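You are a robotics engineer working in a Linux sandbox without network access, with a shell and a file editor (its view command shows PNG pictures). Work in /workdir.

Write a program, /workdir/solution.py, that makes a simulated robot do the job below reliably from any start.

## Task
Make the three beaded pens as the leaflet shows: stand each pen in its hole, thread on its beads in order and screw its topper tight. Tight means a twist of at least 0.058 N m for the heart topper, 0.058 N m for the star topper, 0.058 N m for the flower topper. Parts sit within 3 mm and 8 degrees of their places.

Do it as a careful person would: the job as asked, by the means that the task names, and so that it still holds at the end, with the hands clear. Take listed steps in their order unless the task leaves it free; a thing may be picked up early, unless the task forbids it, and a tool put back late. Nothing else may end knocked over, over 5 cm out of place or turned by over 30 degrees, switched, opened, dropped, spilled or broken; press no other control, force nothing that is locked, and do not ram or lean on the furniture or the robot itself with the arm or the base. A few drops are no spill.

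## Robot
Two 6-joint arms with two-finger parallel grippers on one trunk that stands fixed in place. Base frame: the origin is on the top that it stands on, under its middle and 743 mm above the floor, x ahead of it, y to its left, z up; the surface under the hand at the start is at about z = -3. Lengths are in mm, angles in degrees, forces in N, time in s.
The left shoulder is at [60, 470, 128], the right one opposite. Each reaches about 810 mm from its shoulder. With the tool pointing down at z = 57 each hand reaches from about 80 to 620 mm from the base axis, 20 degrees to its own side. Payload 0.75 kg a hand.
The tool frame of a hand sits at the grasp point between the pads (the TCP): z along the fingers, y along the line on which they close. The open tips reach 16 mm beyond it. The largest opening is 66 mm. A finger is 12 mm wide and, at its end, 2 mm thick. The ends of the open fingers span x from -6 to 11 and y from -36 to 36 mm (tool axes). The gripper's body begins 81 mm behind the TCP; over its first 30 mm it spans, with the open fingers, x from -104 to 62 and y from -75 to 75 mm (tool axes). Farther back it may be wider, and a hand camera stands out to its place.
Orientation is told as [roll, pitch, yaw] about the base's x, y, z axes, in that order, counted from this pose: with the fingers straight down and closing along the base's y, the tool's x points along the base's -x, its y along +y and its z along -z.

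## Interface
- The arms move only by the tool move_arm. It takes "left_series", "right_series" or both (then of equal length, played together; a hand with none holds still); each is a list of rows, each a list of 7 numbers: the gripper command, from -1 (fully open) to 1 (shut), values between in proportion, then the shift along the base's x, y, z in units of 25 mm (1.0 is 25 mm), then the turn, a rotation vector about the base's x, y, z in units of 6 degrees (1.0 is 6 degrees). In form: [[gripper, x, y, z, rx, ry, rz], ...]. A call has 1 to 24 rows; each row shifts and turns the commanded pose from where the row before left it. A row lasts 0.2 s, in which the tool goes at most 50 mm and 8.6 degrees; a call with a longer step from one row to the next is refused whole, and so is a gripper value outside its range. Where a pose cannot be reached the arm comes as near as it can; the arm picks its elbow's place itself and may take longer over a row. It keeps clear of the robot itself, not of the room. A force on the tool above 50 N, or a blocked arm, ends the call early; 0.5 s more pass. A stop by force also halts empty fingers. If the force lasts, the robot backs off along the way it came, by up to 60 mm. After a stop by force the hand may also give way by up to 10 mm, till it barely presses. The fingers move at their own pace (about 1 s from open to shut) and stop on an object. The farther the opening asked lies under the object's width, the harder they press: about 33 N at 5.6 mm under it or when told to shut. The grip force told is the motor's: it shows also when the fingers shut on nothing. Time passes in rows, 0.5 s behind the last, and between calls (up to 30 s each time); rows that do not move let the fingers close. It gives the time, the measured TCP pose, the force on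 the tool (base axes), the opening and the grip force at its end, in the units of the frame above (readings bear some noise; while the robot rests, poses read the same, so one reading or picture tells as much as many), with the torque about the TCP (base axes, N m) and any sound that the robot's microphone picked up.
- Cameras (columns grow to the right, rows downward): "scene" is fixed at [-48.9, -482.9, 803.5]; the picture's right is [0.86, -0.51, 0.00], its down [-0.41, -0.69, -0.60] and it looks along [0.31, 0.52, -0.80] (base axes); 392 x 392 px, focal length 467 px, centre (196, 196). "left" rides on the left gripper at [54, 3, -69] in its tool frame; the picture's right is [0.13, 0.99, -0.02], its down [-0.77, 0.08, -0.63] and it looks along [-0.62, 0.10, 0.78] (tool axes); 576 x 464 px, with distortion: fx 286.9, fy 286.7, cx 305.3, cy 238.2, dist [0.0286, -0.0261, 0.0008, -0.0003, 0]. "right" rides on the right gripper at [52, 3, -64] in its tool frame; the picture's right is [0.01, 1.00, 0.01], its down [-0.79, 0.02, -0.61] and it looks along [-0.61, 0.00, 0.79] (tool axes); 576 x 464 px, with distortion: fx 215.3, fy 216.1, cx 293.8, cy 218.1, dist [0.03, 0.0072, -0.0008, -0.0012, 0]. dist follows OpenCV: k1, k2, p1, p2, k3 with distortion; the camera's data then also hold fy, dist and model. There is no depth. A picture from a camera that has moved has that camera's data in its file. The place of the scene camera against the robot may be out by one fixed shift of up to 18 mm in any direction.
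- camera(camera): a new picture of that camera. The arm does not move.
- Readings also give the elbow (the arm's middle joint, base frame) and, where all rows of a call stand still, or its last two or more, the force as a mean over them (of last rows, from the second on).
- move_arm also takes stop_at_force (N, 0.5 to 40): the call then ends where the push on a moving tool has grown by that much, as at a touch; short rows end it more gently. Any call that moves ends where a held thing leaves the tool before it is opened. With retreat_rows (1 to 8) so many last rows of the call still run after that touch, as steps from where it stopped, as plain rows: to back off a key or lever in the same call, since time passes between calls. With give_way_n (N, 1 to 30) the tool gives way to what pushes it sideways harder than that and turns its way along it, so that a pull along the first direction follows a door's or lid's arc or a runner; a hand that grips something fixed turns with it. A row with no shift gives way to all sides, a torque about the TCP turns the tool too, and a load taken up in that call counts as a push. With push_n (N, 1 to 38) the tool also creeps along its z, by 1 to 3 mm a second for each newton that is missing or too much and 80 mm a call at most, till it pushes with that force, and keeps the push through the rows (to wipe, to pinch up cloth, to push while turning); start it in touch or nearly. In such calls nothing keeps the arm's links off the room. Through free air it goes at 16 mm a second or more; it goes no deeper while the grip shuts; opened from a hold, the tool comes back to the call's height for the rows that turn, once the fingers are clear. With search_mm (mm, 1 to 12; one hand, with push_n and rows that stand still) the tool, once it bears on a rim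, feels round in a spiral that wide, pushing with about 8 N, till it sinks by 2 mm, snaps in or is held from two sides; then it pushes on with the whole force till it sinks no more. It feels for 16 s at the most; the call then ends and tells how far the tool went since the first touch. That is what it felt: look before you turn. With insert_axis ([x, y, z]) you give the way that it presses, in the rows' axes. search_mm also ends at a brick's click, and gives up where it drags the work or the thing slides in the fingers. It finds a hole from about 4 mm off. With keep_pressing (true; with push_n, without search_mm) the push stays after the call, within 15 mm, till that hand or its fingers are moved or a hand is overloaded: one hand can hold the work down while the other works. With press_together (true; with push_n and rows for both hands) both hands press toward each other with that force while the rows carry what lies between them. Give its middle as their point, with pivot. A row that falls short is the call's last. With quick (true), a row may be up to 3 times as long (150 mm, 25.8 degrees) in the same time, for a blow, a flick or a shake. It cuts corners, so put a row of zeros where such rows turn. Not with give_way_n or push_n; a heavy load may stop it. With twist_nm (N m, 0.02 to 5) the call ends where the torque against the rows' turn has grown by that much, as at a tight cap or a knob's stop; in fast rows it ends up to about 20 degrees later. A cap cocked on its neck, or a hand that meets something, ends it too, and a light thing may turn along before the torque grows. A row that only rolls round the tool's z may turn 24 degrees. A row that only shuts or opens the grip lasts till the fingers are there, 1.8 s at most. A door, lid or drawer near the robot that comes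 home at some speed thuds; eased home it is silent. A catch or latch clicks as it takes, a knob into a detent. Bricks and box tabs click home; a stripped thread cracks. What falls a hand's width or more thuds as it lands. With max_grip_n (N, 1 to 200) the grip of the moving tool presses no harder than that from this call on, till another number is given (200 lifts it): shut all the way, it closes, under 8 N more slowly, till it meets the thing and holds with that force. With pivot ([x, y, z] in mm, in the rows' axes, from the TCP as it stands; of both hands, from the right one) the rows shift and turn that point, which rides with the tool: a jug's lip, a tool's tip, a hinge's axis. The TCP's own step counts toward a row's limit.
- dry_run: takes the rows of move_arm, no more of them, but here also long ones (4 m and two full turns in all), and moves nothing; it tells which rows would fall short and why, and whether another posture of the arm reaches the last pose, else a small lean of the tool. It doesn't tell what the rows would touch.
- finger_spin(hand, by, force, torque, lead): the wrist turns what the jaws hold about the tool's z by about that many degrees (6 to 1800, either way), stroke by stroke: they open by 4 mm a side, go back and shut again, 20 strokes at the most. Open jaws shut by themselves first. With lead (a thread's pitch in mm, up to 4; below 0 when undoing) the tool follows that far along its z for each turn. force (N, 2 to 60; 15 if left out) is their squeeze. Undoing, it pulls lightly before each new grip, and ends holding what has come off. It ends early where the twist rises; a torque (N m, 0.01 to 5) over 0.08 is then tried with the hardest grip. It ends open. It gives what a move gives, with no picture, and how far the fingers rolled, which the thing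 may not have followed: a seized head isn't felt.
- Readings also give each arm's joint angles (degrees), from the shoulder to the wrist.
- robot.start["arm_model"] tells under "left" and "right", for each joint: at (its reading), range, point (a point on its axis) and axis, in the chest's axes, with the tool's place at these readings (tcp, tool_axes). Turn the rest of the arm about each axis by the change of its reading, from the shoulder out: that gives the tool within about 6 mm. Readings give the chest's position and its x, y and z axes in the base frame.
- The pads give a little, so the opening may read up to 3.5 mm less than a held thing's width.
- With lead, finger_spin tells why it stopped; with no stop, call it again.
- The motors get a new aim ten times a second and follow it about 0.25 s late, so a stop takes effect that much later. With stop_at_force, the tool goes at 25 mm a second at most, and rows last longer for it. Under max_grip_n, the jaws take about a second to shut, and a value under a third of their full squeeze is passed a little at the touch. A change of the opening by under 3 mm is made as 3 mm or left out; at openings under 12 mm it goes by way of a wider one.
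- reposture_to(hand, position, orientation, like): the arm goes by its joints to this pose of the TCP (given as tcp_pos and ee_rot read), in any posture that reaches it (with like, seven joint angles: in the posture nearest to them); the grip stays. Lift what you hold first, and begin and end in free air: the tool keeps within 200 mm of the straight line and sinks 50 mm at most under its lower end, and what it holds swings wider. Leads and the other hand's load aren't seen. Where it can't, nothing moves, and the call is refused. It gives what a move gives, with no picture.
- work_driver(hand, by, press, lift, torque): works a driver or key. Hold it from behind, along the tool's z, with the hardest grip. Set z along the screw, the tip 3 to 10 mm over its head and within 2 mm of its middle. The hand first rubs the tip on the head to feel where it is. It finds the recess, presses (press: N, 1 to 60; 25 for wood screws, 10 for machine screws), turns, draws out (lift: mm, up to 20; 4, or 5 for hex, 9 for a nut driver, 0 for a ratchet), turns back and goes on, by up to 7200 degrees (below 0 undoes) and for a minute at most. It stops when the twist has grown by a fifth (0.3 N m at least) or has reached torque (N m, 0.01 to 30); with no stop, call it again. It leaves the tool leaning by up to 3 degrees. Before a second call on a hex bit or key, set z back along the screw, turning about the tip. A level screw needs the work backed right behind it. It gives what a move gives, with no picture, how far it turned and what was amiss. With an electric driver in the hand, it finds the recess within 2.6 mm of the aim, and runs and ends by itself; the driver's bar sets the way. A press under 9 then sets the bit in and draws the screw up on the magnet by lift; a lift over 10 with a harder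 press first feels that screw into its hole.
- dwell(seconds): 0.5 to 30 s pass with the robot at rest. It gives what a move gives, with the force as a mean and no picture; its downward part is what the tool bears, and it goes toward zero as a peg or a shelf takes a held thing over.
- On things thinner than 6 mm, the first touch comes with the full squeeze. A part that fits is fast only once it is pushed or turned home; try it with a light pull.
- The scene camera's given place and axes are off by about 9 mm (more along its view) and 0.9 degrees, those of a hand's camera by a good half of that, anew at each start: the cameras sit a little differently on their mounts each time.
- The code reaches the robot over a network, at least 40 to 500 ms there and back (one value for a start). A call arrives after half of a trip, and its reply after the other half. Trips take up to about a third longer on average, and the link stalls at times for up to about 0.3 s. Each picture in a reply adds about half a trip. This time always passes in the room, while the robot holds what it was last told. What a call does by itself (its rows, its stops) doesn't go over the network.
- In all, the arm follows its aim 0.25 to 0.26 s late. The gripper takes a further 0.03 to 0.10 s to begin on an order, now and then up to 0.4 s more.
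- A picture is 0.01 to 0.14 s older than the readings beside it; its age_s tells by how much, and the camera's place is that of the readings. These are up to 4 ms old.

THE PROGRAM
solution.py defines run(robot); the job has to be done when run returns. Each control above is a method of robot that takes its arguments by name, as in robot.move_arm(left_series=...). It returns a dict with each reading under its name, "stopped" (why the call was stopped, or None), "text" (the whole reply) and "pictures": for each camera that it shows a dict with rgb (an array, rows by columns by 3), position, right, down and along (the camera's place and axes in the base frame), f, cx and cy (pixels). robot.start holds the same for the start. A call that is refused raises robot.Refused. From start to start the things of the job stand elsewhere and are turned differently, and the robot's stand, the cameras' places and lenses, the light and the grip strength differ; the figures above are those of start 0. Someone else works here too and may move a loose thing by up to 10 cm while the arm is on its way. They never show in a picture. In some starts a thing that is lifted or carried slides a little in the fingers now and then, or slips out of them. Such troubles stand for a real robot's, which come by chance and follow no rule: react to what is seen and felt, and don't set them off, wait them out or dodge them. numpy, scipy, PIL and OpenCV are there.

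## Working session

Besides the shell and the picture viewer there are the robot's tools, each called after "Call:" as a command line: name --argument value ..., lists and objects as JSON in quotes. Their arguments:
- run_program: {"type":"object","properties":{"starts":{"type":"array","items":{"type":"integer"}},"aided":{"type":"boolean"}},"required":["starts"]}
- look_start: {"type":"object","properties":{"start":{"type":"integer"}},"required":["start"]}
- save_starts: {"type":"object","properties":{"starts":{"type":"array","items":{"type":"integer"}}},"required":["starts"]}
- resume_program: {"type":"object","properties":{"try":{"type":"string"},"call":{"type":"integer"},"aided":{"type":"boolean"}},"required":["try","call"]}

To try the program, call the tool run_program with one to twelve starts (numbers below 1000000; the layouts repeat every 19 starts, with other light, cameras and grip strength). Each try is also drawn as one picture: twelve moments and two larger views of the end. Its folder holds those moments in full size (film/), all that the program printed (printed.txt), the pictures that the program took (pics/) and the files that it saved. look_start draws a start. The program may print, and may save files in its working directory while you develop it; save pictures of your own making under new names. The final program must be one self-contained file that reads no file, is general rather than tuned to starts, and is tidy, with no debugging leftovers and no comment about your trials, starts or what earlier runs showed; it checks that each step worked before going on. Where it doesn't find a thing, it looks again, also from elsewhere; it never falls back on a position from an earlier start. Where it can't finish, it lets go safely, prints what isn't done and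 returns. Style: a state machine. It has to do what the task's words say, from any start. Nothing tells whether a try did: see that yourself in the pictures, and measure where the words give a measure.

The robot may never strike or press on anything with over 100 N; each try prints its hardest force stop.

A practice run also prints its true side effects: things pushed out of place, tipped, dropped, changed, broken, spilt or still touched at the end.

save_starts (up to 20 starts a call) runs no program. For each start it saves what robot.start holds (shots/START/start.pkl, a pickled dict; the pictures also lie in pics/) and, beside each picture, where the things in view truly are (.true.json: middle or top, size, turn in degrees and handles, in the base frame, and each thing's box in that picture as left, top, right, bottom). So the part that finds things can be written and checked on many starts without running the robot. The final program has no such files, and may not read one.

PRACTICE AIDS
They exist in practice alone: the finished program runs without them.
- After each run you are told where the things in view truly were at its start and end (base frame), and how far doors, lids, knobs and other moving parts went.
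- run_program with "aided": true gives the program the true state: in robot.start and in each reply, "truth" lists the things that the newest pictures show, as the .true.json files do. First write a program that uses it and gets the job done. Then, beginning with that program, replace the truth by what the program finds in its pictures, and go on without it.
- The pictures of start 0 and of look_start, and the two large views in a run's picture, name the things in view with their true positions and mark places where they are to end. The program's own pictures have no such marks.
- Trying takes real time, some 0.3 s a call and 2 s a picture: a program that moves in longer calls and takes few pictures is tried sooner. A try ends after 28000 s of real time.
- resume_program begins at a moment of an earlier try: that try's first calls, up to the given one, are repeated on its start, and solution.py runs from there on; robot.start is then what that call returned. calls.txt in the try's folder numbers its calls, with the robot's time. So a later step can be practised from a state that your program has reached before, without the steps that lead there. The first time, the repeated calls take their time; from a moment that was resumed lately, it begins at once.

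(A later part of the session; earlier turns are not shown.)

Call:
resume_program --try "026_start35" --call 894 --aided true

```text
start 35: the program ran to its end; ended at 2053 s after 125 calls; force stops 0; side effects: none; picture: runs/028_start35/film.png
truly, at the start (base frame, mm): pink pen middle [281.0, 198.0, 20.0], turned -91.0 degrees; white bead middle [130.0, -135.0, 4.0], turned 109.0 degrees; red bead middle [354.0, -319.0, 4.0], turned -14.0 degrees; pink bead middle [182.0, -238.0, 4.0], turned 40.0 degrees; teal pen middle [281.0, 250.0, 20.0], turned -91.0 degrees; blue bead middle [313.0, -134.0, 15.0], turned -179.0 degrees; white bead middle [406.0, -115.0, 15.0], turned 179.0 degrees; teal bead middle [243.0, -218.0, 15.0], turned 147.0 degrees; purple pen middle [280.0, 146.0, 20.0], turned -91.0 degrees; yellow bead middle [427.0, -84.0, 4.0], turned -178.0 degrees; purple bead middle [174.0, -56.0, 4.0], turned -49.0 degrees; white bead middle [172.0, -112.0, 4.0], turned 15.0 degrees; heart topper middle [244.0, -29.0, 12.0], turned -112.0 degrees; star topper middle [174.0, 88.0, 1.0], turned 126.0 degrees; flower topper middle [198.0, -177.0, 12.0], turned -12.0 degrees; pen stand middle [305.0, -4.0, 27.0], turned -91.0 degrees
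truly, at the end (base frame, mm): pink pen middle [303.0, 61.0, 82.0], turned 119.0 degrees; white bead middle [299.0, -70.0, 137.0], turned -170.0 degrees; red bead middle [302.0, 60.0, 119.0], turned -96.0 degrees; pink bead middle [302.0, 60.0, 137.0], turned 121.0 degrees; teal pen middle [303.0, -4.0, 82.0], turned 15.0 degrees; blue bead middle [303.0, -4.0, 102.0], turned 66.0 degrees; white bead middle [303.0, 60.0, 101.0], turned -135.0 degrees; teal bead middle [303.0, -3.0, 137.0], turned 34.0 degrees; purple pen middle [301.0, -71.0, 82.0], turned -135.0 degrees; yellow bead middle [300.0, -70.0, 101.0], turned 169.0 degrees; purple bead middle [300.0, -70.0, 119.0], turned 65.0 degrees; white bead middle [303.0, -4.0, 119.0], turned -80.0 degrees; heart topper middle [302.0, 59.0, 162.0], turned 89.0 degrees; star topper middle [303.0, -4.0, 163.0], turned 90.0 degrees; flower topper middle [299.0, -70.0, 163.0], turned 90.0 degrees; blue towel middle [379.0, -492.0, 20.0], its own corners [[296.0, -439.0, -2.0], [360.0, -584.0, -2.0], [313.0, -577.0, 33.0], [488.0, -366.0, -2.0]], 25% lying open
all three pens are done
```

```bash
cd /workdir && cat $(ls -d runs/* | tail -1)/log.txt | sed 's/  */ /g' | cut -c1-260 | head -32
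```

```text
 894 1793 TIGHTEN heart topper cpu 2 mem 101
 905 1824 refound stand 0.84 
 905 1824 refound pink pen 0.84 [304.4 59.3 81.3] tilt 2 | err [ 0.6 -0.5 0.5] tilt 2
 905 1824 refound heart topper 0.75 [302.9 57.4 162.9] tilt 2 | err [ 0.2 -0.4 0.1] tilt 2
 909 1835 above [303. 57.6 162.9] tilt 2 | err [ 0.2 -0.2 0.1] tilt 2
 912 1841 settled [ 0.5 -0.6 0.1]
 6 2 2 3 4 2 0 3 6 6 | 5 6 2 3 7 | -2 1 0 3 4 | 2 3 4 4 5 | 3 4 -1 4 5 | 4 3 1 5 6 | 2 5 5 1 6 | 6 1 4 4 6 | 14 14 10 14
 994 1992 PRINT the heart topper is tight at 0.10 N m
1003 2019 FACE flower topper cpu 4 mem 232
1009 2032 refound stand 0.76 
1009 2032 refound purple pen 0.73 [299.7 -71.5 81.2] tilt 1 | err [-1. -0.3 0.4] tilt 2
1009 2032 refound flower topper 0.85 [298.4 -70.5 162. ] tilt 3 | err [-0.3 -0.3 0.2] tilt 2
1009 2032 FACE star topper cpu 5 mem 232
1013 2038 refound stand 0.71 
1013 2038 refound teal pen 0.72 [302.9 -4.7 81.1] tilt 1 | err [ 0.1 -0.5 0.3] tilt 0
1013 2038 refound star topper 0.70 [302.7 -4.5 162. ] tilt 1 | err [-0.1 -0.3 0.2] tilt 0
1013 2038 FACE heart topper cpu 6 mem 232
1017 2044 refound stand 0.81 
1017 2044 refound pink pen 0.79 [303.8 60.1 81.3] tilt 2 | err [ 1. -0.7 0.4] tilt 2
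1017 2044 refound heart topper 0.78 [302. 58.8 160.6] tilt 1 | err [ 0.3 0. -0.2] tilt 2
1017 2044 FINISH heart topper cpu 7 mem 232
1019 2053 PRINT all three pens are done
```

```bash
cd /workdir && cat build.sh && ./build.sh && wc -l src/*.py solution.py && ls runs | tail -20
```

```text
#!/bin/bash
# build.sh [final | resume-file]
cd /workdir
cat src/*.py | cat -s | python3 -c "
import sys,re
s=sys.stdin.read()
s=re.sub(r'\n+(?=(class |def |# -----))',lambda m:'\n\n\n',s)
s=re.sub(r'(# -----[^\n]*)\n+',r'\1\n\n',s)
s=re.sub(r'(\n    [^\n]*)\n\n(?=[A-Z#])',r'\1\n\n\n',s)
sys.stdout.write(s)" > solution.py
if [ "$1" != final ]; then echo "RESUME='${1:+/workdir/$1}'" >> solution.py; cat exp/dbg.py >> solution.py; fi
python3 -m pyflakes solution.py 2>/dev/null | head; python3 -c "import ast;ast.parse(open('solution.py').read())"
   139 src/00_head.py
    45 src/05_colours.py
   317 src/10_arm.py
   248 src/20_camera.py
   151 src/30_fit.py
   126 src/40_kit.py
    67 src/45_leaflet.py
   517 src/50_parts.py
    90 src/55_chart.py
   145 src/60_room.py
   182 src/65_scene.py
   177 src/70_plan.py
   260 src/75_hands.py
   341 src/80_job.py
  2915 solution.py
  5720 total
023_start0
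024_start10
024_start11
024_start6
024_start7
024_start8
024_start9
025_start0
026_start20
026_start31
026_start32
026_start33
026_start34
026_start35
026_start36
026_start37
026_start8
026_start9
027_start9
028_start35
```

```bash
cd /workdir && cat src/80_job.py
```

```text
# --------------------------------------------------------------------------- the job

# Where the left hand looks round from: x, y, z and heading, pitch and lean in degrees. The right hand mirrors it.
LOOKOUTS = np.array([
    (250, 350, 250, 0, -10, 0), (390, 330, 280, 0, -3, 0), (400, 170, 285, 0, -5, -15), (370, 30, 265, 0, -3, -30),
    (290, 40, 200, 0, 15, -20), (290, 70, 200, -20, 50, 0), (260, 150, 200, -40, 20, 0), (200, 60, 210, 0, -15, -10),
    (150, 220, 210, 10, -18, 0), (250, 200, 130, -50, 0, 0), (310, 200, 150, -90, 10, 0), (300, 100, 150, -70, 35, 0),
    (330, 50, 140, -5, 30, -10), (290, 100, 150, 25, 10, -15), (280, 250, 170, -30, 30, 20)], float)


class State(Enum):
    SURVEY = auto()         # calibrate the arms, find the stand and the leaflet
    READ = auto()           # read the colours off the leaflet
    INVENTORY = auto()      # find the parts
    CHOOSE = auto()         # pick the next step
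    LOCATE = auto()         # look closely at the part
    SEEK = auto()           # search for a part that is not where it was
    TAKE = auto()
    SET_DOWN = auto()       # lay the part where it can be taken better
    FIT = auto()
    CHECK = auto()          # see that the part sits in its place
    TIGHTEN = auto()
    FACE = auto()           # see that the topper looks to the front
    RECOVER = auto()        # get the hands clear after a setback
    REVIEW = auto()         # find the stand anew
    FINISH = auto()
    DONE = auto()


class Build:
    """One pen in the making."""

    KINDS = (Pen, Bead, Bead, Bead, Topper)
    PATIENCE = 14       # setbacks in one step after which the pen is left as it is

    def __init__(self, hole, colours):
        self.hole, self.colours, self.parts = hole, colours, []
        self.tight = self.facing = False
        self.setbacks = 0

    @property
    def pen(self):
        return self.parts[0]

    @property
    def seat(self):
        return self.pen if self.parts else self.hole

    @property
    def complete(self):
        return len(self.parts) == len(self.KINDS)

    def needs(self, part):
        level = len(self.parts)
        return not part.fitted_in and isinstance(part, self.KINDS[level]) and part.colour == self.colours[level]

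    def add(self, part):
        part.fitted_in = self.seat
        self.parts.append(part)
        self.pen.beads = self.parts[1:4]
        self.pen.put(self.pen.frame)

    def left_to_do(self):
        names = [str(kind(colour, 1.0)) for kind, colour in zip(self.KINDS, self.colours)]
        return ([f"fit the {name}" for name in names[len(self.parts):]] + [f"tighten the {names[-1]}"] * (not self.tight)
                + [f"turn the {names[-1]} to the front"] * (not self.facing))


class Job:
    """The state machine. Each state is the method of its name, which returns the next state."""

    def __init__(self, robot):
        self.body = Body(robot)
        self.arms = self.body.arms
        self.calibration = Calibration(self.arms)
        self.scene = self.planner = None
        self.builds, self.build, self.part = [], None, None
        self.tried_tools, self.taken_with = [], None    # the tool's poses in failed grasps and in the last good one
        self.detours = self.surveys = 0
        self.unchecked = self.stand_in_doubt = False

    def run(self, state=State.SURVEY):
        while state is not State.DONE:
            try:
                state = getattr(self, state.name.lower())()
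            except (Setback, ValueError, cv2.error) as setback:
                print(f"{state.name.lower()}: {setback}")
                self.stand_in_doubt = isinstance(setback, SeatLost) and state is not State.REVIEW
                state = self.after_setback()

    def after_setback(self):
        if not self.build:
            return State.SURVEY if self.surveys < 3 else State.FINISH
        self.build.setbacks += 1
        return State.RECOVER if self.build.setbacks < Build.PATIENCE + 6 else State.FINISH

    @property
    def carrier(self):
        return next((arm for arm in self.arms if arm.load), None)

    def survey(self):
        elsewhere = self.surveys * np.array([-20, 25, 25, 0, 8, 0])
        self.surveys += 1
        for arm in self.arms:
            arm.set_aim(arm.rest)
        for arm in self.arms:
            for lookout in (LOOKOUTS + elsewhere) * np.resize([1, arm.outward], 6):
                q = arm.solve(pose(tool_axes(*lookout[3:] * DEG), lookout[:3]))
                if np.isfinite(q).all():
                    arm.move([q])
                    self.calibration.add(arm.look())
            arm.move([arm.rest])
        self.calibration.solve()
        views = self.calibration.views
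        kit = Kit(views)
        levelling = kit.level()
        for arm in self.arms:
            arm.base = levelling @ arm.base
        for view in views:
            view.locate()
            view.hiding = Room(boxes=[kit.stand_box(-1.5)])
        for arm in self.arms:
            kit.tune_colours(arm, views)
        self.scene = Scene(self.arms, kit, Leaflet(apply(levelling, self.calibration.points), kit), clutter(kit, views))
        self.planner = Planner(self.scene)
        return State.READ

    def read(self):
        scene, leaflet = self.scene, self.scene.leaflet
        recipe = leaflet.read(self.calibration.views)
        if not recipe:
            points = apply(leaflet.frame, np.c_[leaflet.FINISHED[:, 2], np.full(3, 15)])
            closer = scene.two_views(points, wish=lambda toward: 5 * angle_between(toward, leaflet.frame[:3, 2]))
            recipe = leaflet.read(self.calibration.views + closer, 24 * DEG)
        if not recipe:
            raise Setback("the leaflet's colours are not clear")
        self.builds = [Build(Hole(scene.kit, index), colours) for index, colours in enumerate(recipe)]
        return State.INVENTORY

    def inventory(self):
        scene, kit = self.scene, self.scene.kit
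        chart = Chart(kit, self.calibration.views)
        for kind, colours in ((Pen, PEN_COLOURS), (Bead, BEAD_COLOURS), (Topper, TOPPER_COLOURS)):
            for part in [kind(colour, kit.scale) for colour in colours]:
                part.frame, part.last_seen = chart.find(part, scene.room()), kit.frame[:3, 3]
                scene.parts.append(part)
                if kind is Pen and part.frame is not None and part.middle[2] > kit.board + 10:
                    scene.balls.append(part.cradle_balls())
        return State.CHOOSE

    def choose(self):
        """Takes the leaflet's steps in their order, each for all three pens; a loose topper is tightened at once."""
        builds = [build for build in self.builds[::-1] if build.left_to_do() and build.setbacks < Build.PATIENCE]
        if not builds:
            return State.FINISH
        self.unchecked = False
        build = self.build = min(builds, key=lambda build: (build.tight or not build.complete, len(build.parts)))
        if build.complete:
            self.part = build.parts[-1]
            return State.FACE if build.tight else State.TIGHTEN
        spares = sorted(filter(build.needs, self.scene.parts),
                        key=lambda part: np.inf if part.frame is None else norm(part.middle - build.hole.middle))
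        self.part = spares[build.setbacks // 5 % len(spares)]
        return State.SEEK if self.part.frame is None else State.LOCATE

    def locate(self):
        part = self.part
        if len(self.tried_tools) > 3:
            part.mistaken.append(part.middle)
        if len(self.tried_tools) > 3 or not self.scene.examine(part):
            part.lose()
            self.tried_tools = []
            raise Setback(f"the {part} has to be looked for anew")
        return State.TAKE

    def seek(self):
        scene, part = self.scene, self.part
        chart = Chart(scene.kit)
        for point in part.mistaken:
            chart.rule_out(point)
        spot = np.append(part.last_seen[:2], scene.kit.floor(part.last_seen))
        while spot is not None and len(chart.views) < 40:
            arm = scene.turn_to(self.arms, spot[None] + 10 * EZ, rising(65), (260, 210, 320))
            if arm:
                chart.add(scene.look(arm))
                glimpse = chart.find(part, scene.room(), part.STAYED)
                if glimpse is not None:
                    point = part.at(part.MIDDLE, glimpse)
                    views = scene.two_views(point[None])
                    part.frame = Chart(scene.kit, views).find(part, scene.room(), part.POSSIBLE)
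                    if part.frame is not None and scene.examine(part, views):
                        return State.TAKE
                    part.frame = None
                    chart.rule_out(point)
            spot = chart.blank(part.last_seen, scene.room())
        self.build.setbacks += 4
        self.unchecked, part.mistaken = True, []
        raise Setback(f"the {part} is nowhere to be seen")

    def take(self):
        part, seat, planner = self.part, self.build.seat, self.planner
        grasp, cost = planner.direct(part, seat, self.tried_tools)
        then = State.FIT
        if cost > 6 + 3 * (self.detours + len(self.tried_tools)):
            other = planner.detour(part, seat, [planner.grasps(arm, part, self.tried_tools) for arm in self.arms])[0]
            grasp, then = (other, State.SET_DOWN) if other else (grasp, then)
        if not grasp:
            raise Setback(f"no hand can get at the {part}")
        self.tried_tools.append(grasp.tool)
        as_planned = pick_up(self.scene, part, grasp)
        self.tried_tools, self.taken_with = [], grasp.tool
        return then if as_planned else State.SET_DOWN

    def set_down(self):
        scene, arm, part = self.scene, self.carrier, self.part
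        self.detours += 1
        self.build.setbacks += 1
        scene.park(scene.other(arm))
        part.frame = self.taken_with @ arm.hold
        frame = self.planner.detour(part, self.build.seat, [[present_grasp(arm)]])[1]
        put_down(scene, arm, part.frame if frame is None else frame)
        return State.CHOOSE

    def fit(self):
        arm, seat = self.carrier, self.build.seat
        tool = self.planner.placing(self.part, seat, [present_grasp(arm)])[1]
        if tool is None:
            return State.SET_DOWN
        Fitting(self.scene, arm, seat).run(tool)
        self.unchecked, arm.load, arm.way_out = True, None, -BACK_OFF * arm.tool[:3, 2]
        arm.withdraw()
        return State.CHECK

    def seen_on_seat(self):
        """Looks at the pen in the making and refits it. Tells whether the part at hand is on it."""
        scene, build, part, seat = self.scene, self.build, self.part, self.build.seat
        part.frame = part.seated(seat)[0]
        views = scene.two_views(part.middle + np.outer([-20, 0, 20], EZ), wish=rising(28), without=[part, *build.parts])
        for thing, own in ((build.hole, []), (seat, build.parts[:4]))[:1 + bool(build.parts)]:
            thing.track([view.amended(balls=scene.part_balls(own)) for view in views])
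        views = [view.amended(balls=scene.part_balls([part, seat])) for view in views]
        part.frame, score = part.refound(views, part.SPREAD / 2, part.seated(seat))
        return score > part.POSSIBLE and norm(across(part.middle - seat.at(seat.MOUTH), seat.axis)) < 6

    def check(self):
        build, part = self.build, self.part
        if not self.seen_on_seat():
            part.lose()
            self.unchecked = False
            raise Setback(f"the {part} is not in its place")
        build.add(part)
        if not build.complete:
            build.setbacks = 0
        self.detours = 0
        return State.CHOOSE

    def tighten(self):
        scene, build, pen, topper = self.scene, self.build, self.build.pen, self.part
        turner, tool = self.planner.screwing(pen, topper)
        holder = scene.other(turner)
        scene.park(turner)
        holder.open(BARREL_OPENING)
        scene.go(holder, holder.solve(drawn_back(tool)))
        holder.way_out = -BACK_OFF * tool[:3, 2]
        holder.slide(tool, 4)
        if not holder.shut_on(2 * pen.RADIUS * pen.scale, Turning.CLUTCH[0]):
            raise Setback(f"the fingers have missed the {pen}")
        if not self.seen_on_seat():
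            build.parts.pop().lose()
            raise Setback(f"the {topper} has come off")
        turning = Turning(scene, turner, topper)
        twist = turning.tighten(holder, pen)
        print(f"the {topper} is tight at {twist:.2f} N m")
        build.tight, build.setbacks = True, 0
        holder.withdraw()
        turning.face(scene.kit.frame[:3, 0])
        turner.withdraw()
        scene.park(turner)
        scene.park(holder)
        return State.CHOOSE

    def face(self):
        scene, build, topper = self.scene, self.build, self.part
        if not self.seen_on_seat():
            raise Setback(f"the {topper} is not in its place")
        build.facing = abs(off_front(topper.frame[:3, 1], scene.kit.frame[:3, 0])) < 4 * DEG
        if not build.facing:
            build.setbacks += 3
            for arm in self.planner.turners(topper)[:1]:
                scene.park(scene.other(arm))
                turning = Turning(scene, arm, topper)
                turning.grip()
                turning.face(scene.kit.frame[:3, 0])
                arm.withdraw()
        return State.CHOOSE

    def recover(self):
        arm, build, part = self.carrier, self.build, self.part
        if arm and not arm.has_load():
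            arm.load, part.frame = None, arm.tool @ arm.hold
            part.lose()
            self.unchecked = norm(across(part.last_seen - build.hole.middle, EZ)) < 20
        for arm in sorted(self.arms, key=lambda arm: -arm.tool[2, 3]):
            arm.withdraw()
        if self.stand_in_doubt:
            return State.REVIEW
        if self.carrier:
            return State.FIT if build.setbacks % 3 and build.setbacks < Build.PATIENCE else State.SET_DOWN
        return State.CHECK if self.unchecked and build.setbacks < Build.PATIENCE else State.CHOOSE

    def review(self):
        scene, stand = self.scene, self.builds[1].hole
        fitted, before = [part for build in self.builds for part in build.parts], stand.frame
        if self.carrier:
            scene.park(self.carrier)
        views = scene.two_views(stand.middle + 100 * ring(6), wish=rising(60), distances=(290, 250, 340), without=fitted)
        stand.track(views, stand.carried_off(views))
        for part in fitted:
            part.frame = stand.frame @ inverse(before) @ part.frame
        self.stand_in_doubt = False
        return State.RECOVER

    def put_back(self, arm):
        if arm.load:
            put_down(self.scene, arm, self.taken_with @ arm.hold)

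    def finish(self):
        steps = [Arm.withdraw, self.put_back, Arm.let_go, self.scene.park] if self.scene else []
        for step, arm in itertools.product(steps, self.arms):
            try:
                step(arm)
            except Setback as setback:
                print(f"finish: {setback}")
        left = [task for build in self.builds for task in build.left_to_do()] if self.builds else ["all three pens"]
        print(f"not done: {', '.join(left)}" if left else "all three pens are done")
        return State.DONE


def run(robot):
    Job(robot).run()
```

```bash
cd /workdir && cat src/75_hands.py
```

```text
# --------------------------------------------------------------------------- handling parts

def checked_from_above(scene, arm, part):
    """Refits a part to the picture of the hand that is about to grip it; it must not have moved."""
    view = scene.look(arm).amended(balls=scene.part_balls([part]))
    outline = part.outline(part.frame, view, [part.body])
    if view.sees(outline.points[outline.seen]).mean() > 0.4:
        def slid(values):
            return shifted(turned(part.frame, about(2, values[2]), part.middle), [*values[:2], 0])

        fit = Fit([view], lambda values, view: part.outline(slid(values), view), [0.7, 0.7, 0.04], (5, 3, 1.5))
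        frame = slid(fit.values)
        if norm(fit.values[:2]) > 3 or fit.share * part.match(frame, [view]) < 0.12 and part.traced(frame, view) < 0.65:
            raise Setback(f"the {part} is no longer where it was")
        part.frame = frame


def trial_lift(arm, tool):
    """Raises the hand a little over a pose and tells with what force it then pulls, friction included."""
    arm.slide(shifted(tool, 14 * EZ), 4)
    return -arm.read("force")[2]


def rock(scene, arm, part, tool, hinge):
    """Tilts the hand to and fro about what it holds, as far as there is room, with a light pull."""
    room, hand = scene.room([part]), hand_balls(arm.opening)
    for most in (28, -28, 0):
        tilts = turn(np.outer(np.linspace(most, 0, 5) * DEG, hinge))
        tools = shifted(turned(tool, tilts, apply(tool, PINCH)), 4 * EZ)
        fine = np.isfinite(arm.solve(tools)[:, 0]) & (room.clearance(moved_balls(tools, hand[hand[:, 2] < -10])) > 3)
        arm.slide(tools[fine.argmax() if fine.any() else -1], 20)


def work_free(scene, arm, part, tool, idle_pull):
    """Lifts a part a little, after rocking it loose if it is caught. Tells whether it came without that."""
    side = unit(across(tool[:3, 1], EZ))
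    for rocked, hinge in enumerate([np.cross(side, EZ), side] * 2):
        if trial_lift(arm, tool) < idle_pull + 6 and arm.miss(tool) > 7:
            return not rocked
        rock(scene, arm, part, tool, hinge)
    arm.slide(tool, 4)
    raise Setback(f"the {part} does not come free")


def pick_up(scene, part, grasp):
    """Takes a part and lifts it. Tells whether it can be trusted to sit in the fingers as planned."""
    arm = grasp.arm
    scene.park(scene.other(arm))
    arm.open(grasp.opening)
    scene.go(arm, arm.solve(shifted(grasp.tool, HOVER * EZ)))
    before = part.frame
    checked_from_above(scene, arm, part)
    frame = part.frame @ inverse(before) @ grasp.frame
    tool = shifted(grasp.tool, part.middle - part.at(part.MIDDLE, before))
    arm.way_out = HOVER * EZ
    arm.slide(shifted(tool, 14 * EZ))
    idle_pull = trial_lift(arm, shifted(tool, 14 * EZ))
    arm.settle(tool, 1.1)
    if arm.miss(tool) > 3:
        raise Setback(f"the fingers do not get down to the {part}")
    if not arm.shut_on(grasp.width, part.GRIP):
        raise Setback(f"the fingers have missed the {part}")
    hold, arm.held_width = inverse(arm.tool) @ frame, arm.opening
    pinched = apply(hold @ inverse(grasp.hold), PINCH)
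    as_planned = work_free(scene, arm, part, tool, idle_pull)
    arm.load, arm.hold, arm.way_out = part, part.squared(shifted(hold, -EY * pinched[1])), None
    arm.slide(shifted(grasp.tool, HOVER * EZ))
    arm.check_load()
    return as_planned


def put_down(scene, arm, frame):
    tool = frame @ inverse(arm.hold)
    tool = shifted(tool, EZ * max(0.5 - scene.ground().clearance(moved_balls(tool, hand_balls(arm.opening))), 0))
    scene.go(arm, arm.solve(shifted(tool, HOVER * EZ)))
    arm.way_out = HOVER * EZ
    arm.slide(tool, 4)
    arm.check_load()
    arm.load.frame, arm.load = frame, None
    arm.withdraw()


def present_grasp(arm):
    return Grasp(arm, arm.tool @ arm.hold, arm.hold, arm.opening, arm.opening, 0.0)


class Fitting:
    """Brings the part in one hand onto its seat while the other hand's camera looks on."""

    START, GATE = 14.0, 2.5     # heights over the seat at which the part is lined up and at which its aim is checked

    def __init__(self, scene, arm, seat):
        self.scene, self.arm, self.part, self.seat, self.watcher = scene, arm, arm.load, seat, None
        self.first_hold, self.bias = arm.hold, np.zeros(3)

    def run(self, tool):
        arm, part = self.arm, self.part
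        self.scene.park(self.scene.other(arm))
        self.scene.go(arm, arm.solve(shifted(tool, 20 * EZ)))
        self.place_watcher(tool)
        self.gauge()
        arm.way_out = (part.PUSHED + self.START) * EZ
        biases = itertools.cycle(np.r_[[np.zeros(3)], 1.2 * ring(3)])
        for _ in range(7):
            arm.slide(self.lined_up(-self.START, True))
            arm.settle(self.lined_up(-self.GATE))
            if self.gauge()[1] > 1.1 or self.slant() > part.SLANT:
                continue
            arm.slide(self.lined_up(part.PUSHED), 2)
            depth, aside = self.gauge()
            if depth > part.ENOUGH and aside < part.PLAY:
                return arm.slide(arm.tool)
            arm.slide(shifted(arm.tool, (max(depth, 0) + self.START) * EZ))
            self.bias = next(biases)
        raise Setback(f"the {part} does not go onto its seat")

    def place_watcher(self, tool):
        arm, part, seat = self.arm, self.part, self.seat
        entry = part.at(part.ENTRY, arm.tool @ arm.hold)
        own_side = unit(across(apply(arm.tool, arm.eye[:3, 3]) - entry, EZ))
        deep = shifted(tool, -part.PUSHED * EZ)
        swept = arm_balls(arm, arm.solve(np.array([deep, drawn_back(deep)])), hand_balls(arm.opening + RELEASE))
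        self.watcher = self.scene.turn_to(
            [self.scene.other(arm)], entry + np.outer(part.WATCHED, EZ),
            lambda toward: rising(part.WATCHED_FROM)(toward) + 8 * (unit(across(toward, EZ)) @ own_side) ** 4,
            without=[seat], more=swept + [0, 0, 0, 8])

    def doubt(self, frames):
        """What speaks against frames of the part: it seldom slides far, and never into a pad."""
        slip = (inverse(self.arm.tool) @ frames @ inverse(self.first_hold) @ [*PINCH, 1])[..., :3] - PINCH
        return 0.008 * norm(slip) + 0.1 * np.maximum(np.abs(slip[..., 1]) - 1, 0)

    def sight_part(self):
        """Refits the part to new pictures from both hands, which are returned in agreement with each other."""
        arm, part = self.arm, self.part
        arm.check_load()
        views = [self.scene.look(each) for each in (arm, self.watcher) if each]
        part.frame = arm.tool @ self.first_hold
        frame, score = part.refound(views, part.SPREAD / 4, arm.tool @ slipped(self.first_hold), self.doubt)
        if score < part.STAYED:
            raise Setback(f"the {part} is not to be seen in the fingers")
        if norm(part.at(part.ENTRY, frame) - part.at(part.ENTRY)) > 1.5:
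            part.frame, self.first_hold = frame, inverse(arm.tool) @ frame

        def outline(values, view):
            return part.outline(part.nudged(part.frame, values), view).shifted(values[6:] * (view.arm is not arm))

        values = Fit(views, outline, [*part.SPREAD / 5, 0.4, 0.4, 0.4], (4, 2.5, 1.5)).values
        part.frame = part.nudged(part.frame, values)
        arm.hold = inverse(arm.tool) @ part.frame
        return [view.amended(-values[6:] * (view.arm is not arm)) for view in views]

    def gauge(self):
        """Refits part and seat to new pictures. Returns how deep the part is on the seat and how far off its line."""
        part, seat = self.part, self.seat
        views = self.sight_part()
        seat.track([view.amended(balls=[part.balls(), *self.scene.part_balls([seat, *seat.beads])]) for view in views])
        entry = part.at(part.ENTRY) - seat.at(seat.MOUTH) - self.bias
        return -entry @ seat.axis, norm(across(entry, seat.axis))

    def slant(self):
        return angle_between(self.arm.tool[:3, :3] @ self.arm.hold[:3, 2], self.seat.axis)

    def lined_up(self, depth, upright=False):
        """The tool's pose with the part at a depth on the seat's line, turned along that line if upright."""
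        part, seat = self.part, self.seat
        axes = (self.arm.tool @ self.arm.hold)[:3, :3]
        if upright and self.slant() > 15 * DEG:
            raise Setback(f"the {part} has turned in the fingers")
        if upright and self.slant() > part.SLANT / 3:
            axes = swing(axes[:, 2], seat.axis) @ axes
        entry = seat.at(seat.MOUTH) + self.bias - depth * seat.axis
        return pose(axes, entry - axes[:, 2] * part.ENTRY * part.scale) @ inverse(self.arm.hold)


def slipped(hold):
    """The ways in which a part may sit after it has slid between the pads."""
    x, z, angles = np.array(list(itertools.product(np.arange(-6, 7, 3), np.arange(-6, 7, 3), np.arange(-24, 25, 4)))).T
    return pose(about(1, angles * DEG), PINCH + np.c_[x, 0 * x, z]) @ shifted(hold, -PINCH)


class Turning:
    """One hand over a topper, turning it by its faces."""

    OPENING, STROKE = 44.0, np.pi
    TIGHT = 0.1             # N m over the wrist's own friction: well above what is asked
    CLUTCH = (17, 25, 200)  # the holding hand's grips in N, tried in turn; the barrel slips in them before the thread suffers

    def __init__(self, scene, arm, topper):
        self.arm, self.topper, self.sign = arm, topper, arm.links.signs[5]
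        arm.open(self.OPENING)
        scene.go(arm, arm.eased(self.posture(), 0.8 * HOVER * EZ))
        checked_from_above(scene, arm, topper)
        self.q = self.posture()
        arm.way_out = 0.8 * HOVER * EZ
        arm.settle(arm.forward(self.q))
        if arm.miss(arm.forward(self.q)) > 3:
            raise Setback(f"the fingers do not get down round the {topper}")

    def posture(self):
        q = Planner.over(self.arm, self.topper)
        if q is None:
            raise Setback(f"the {self.arm.side} arm cannot reach over the {self.topper}")
        return q

    def room_ahead(self):
        """How far the wrist can still roll clockwise."""
        return self.arm.links.high[5] - 5 * DEG - self.sign * (self.q - self.arm.offsets)[5]

    def roll(self, angle, press=0.0):
        """Rolls the wrist clockwise, leaning on the topper as if to push it down by press, and tells the twist."""
        arm = self.arm
        lean = np.nan_to_num(arm.solve(arm.forward(self.q) @ pose(place=press * EZ), 0) - self.q)
        shares = np.linspace(0, 1, int(abs(angle) / (8 * DEG)) + 2)
        arm.follow(self.q + lean + np.outer(shares, self.sign * angle * ROLL))
        self.q = self.q + self.sign * angle * ROLL
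        return arm.twist

    def grip(self):
        if not self.arm.shut_on(2 * self.topper.LYING * self.topper.scale):
            raise Setback(f"the fingers have missed the {self.topper}")

    def regrip(self):
        self.arm.open(self.OPENING)
        self.roll(-self.STROKE)
        self.grip()

    def tighten(self, holder, pen):
        """Turns stroke by stroke till the twist shows that the topper is tight."""
        if self.room_ahead() < self.STROKE:
            self.grip()
            self.roll(self.room_ahead(), 1.0)
            self.arm.open(self.OPENING)
            self.roll(-self.STROKE)
        friction = np.mean([self.roll(self.STROKE / 10) for _ in range(10)])
        twists = []
        for force, strokes in zip(self.CLUTCH, (15, 3, 3)):
            if not holder.shut_on(2 * pen.RADIUS * pen.scale, force):
                raise Setback(f"the fingers have lost the {pen}")
            for _ in range(strokes):
                self.regrip()
                for _ in range(5):
                    twists.append(self.roll(self.STROKE / 5, 1.0) - friction)
                    if len(twists) > 3 and np.median(twists[-4:]) > self.TIGHT:
                        return np.median(twists[-4:])
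        raise Setback(f"the {self.topper} does not get tight")

    def face(self, front):
        """Turns the topper, and its pen with it, till its faces look to the front."""
        angle = off_front(self.arm.tool[:3, 1], front)
        if abs(self.q[5] - self.arm.offsets[5] + self.sign * angle) > self.arm.links.high[5] - 5 * DEG:
            angle -= np.copysign(np.pi, angle)
        self.roll(angle)


def off_front(normal, front):
    """The least clockwise turn, seen from above, that lays a face's normal along the line of front."""
    return (np.arctan2(np.cross(front, normal)[2], front @ normal) + np.pi / 2) % np.pi - np.pi / 2
```

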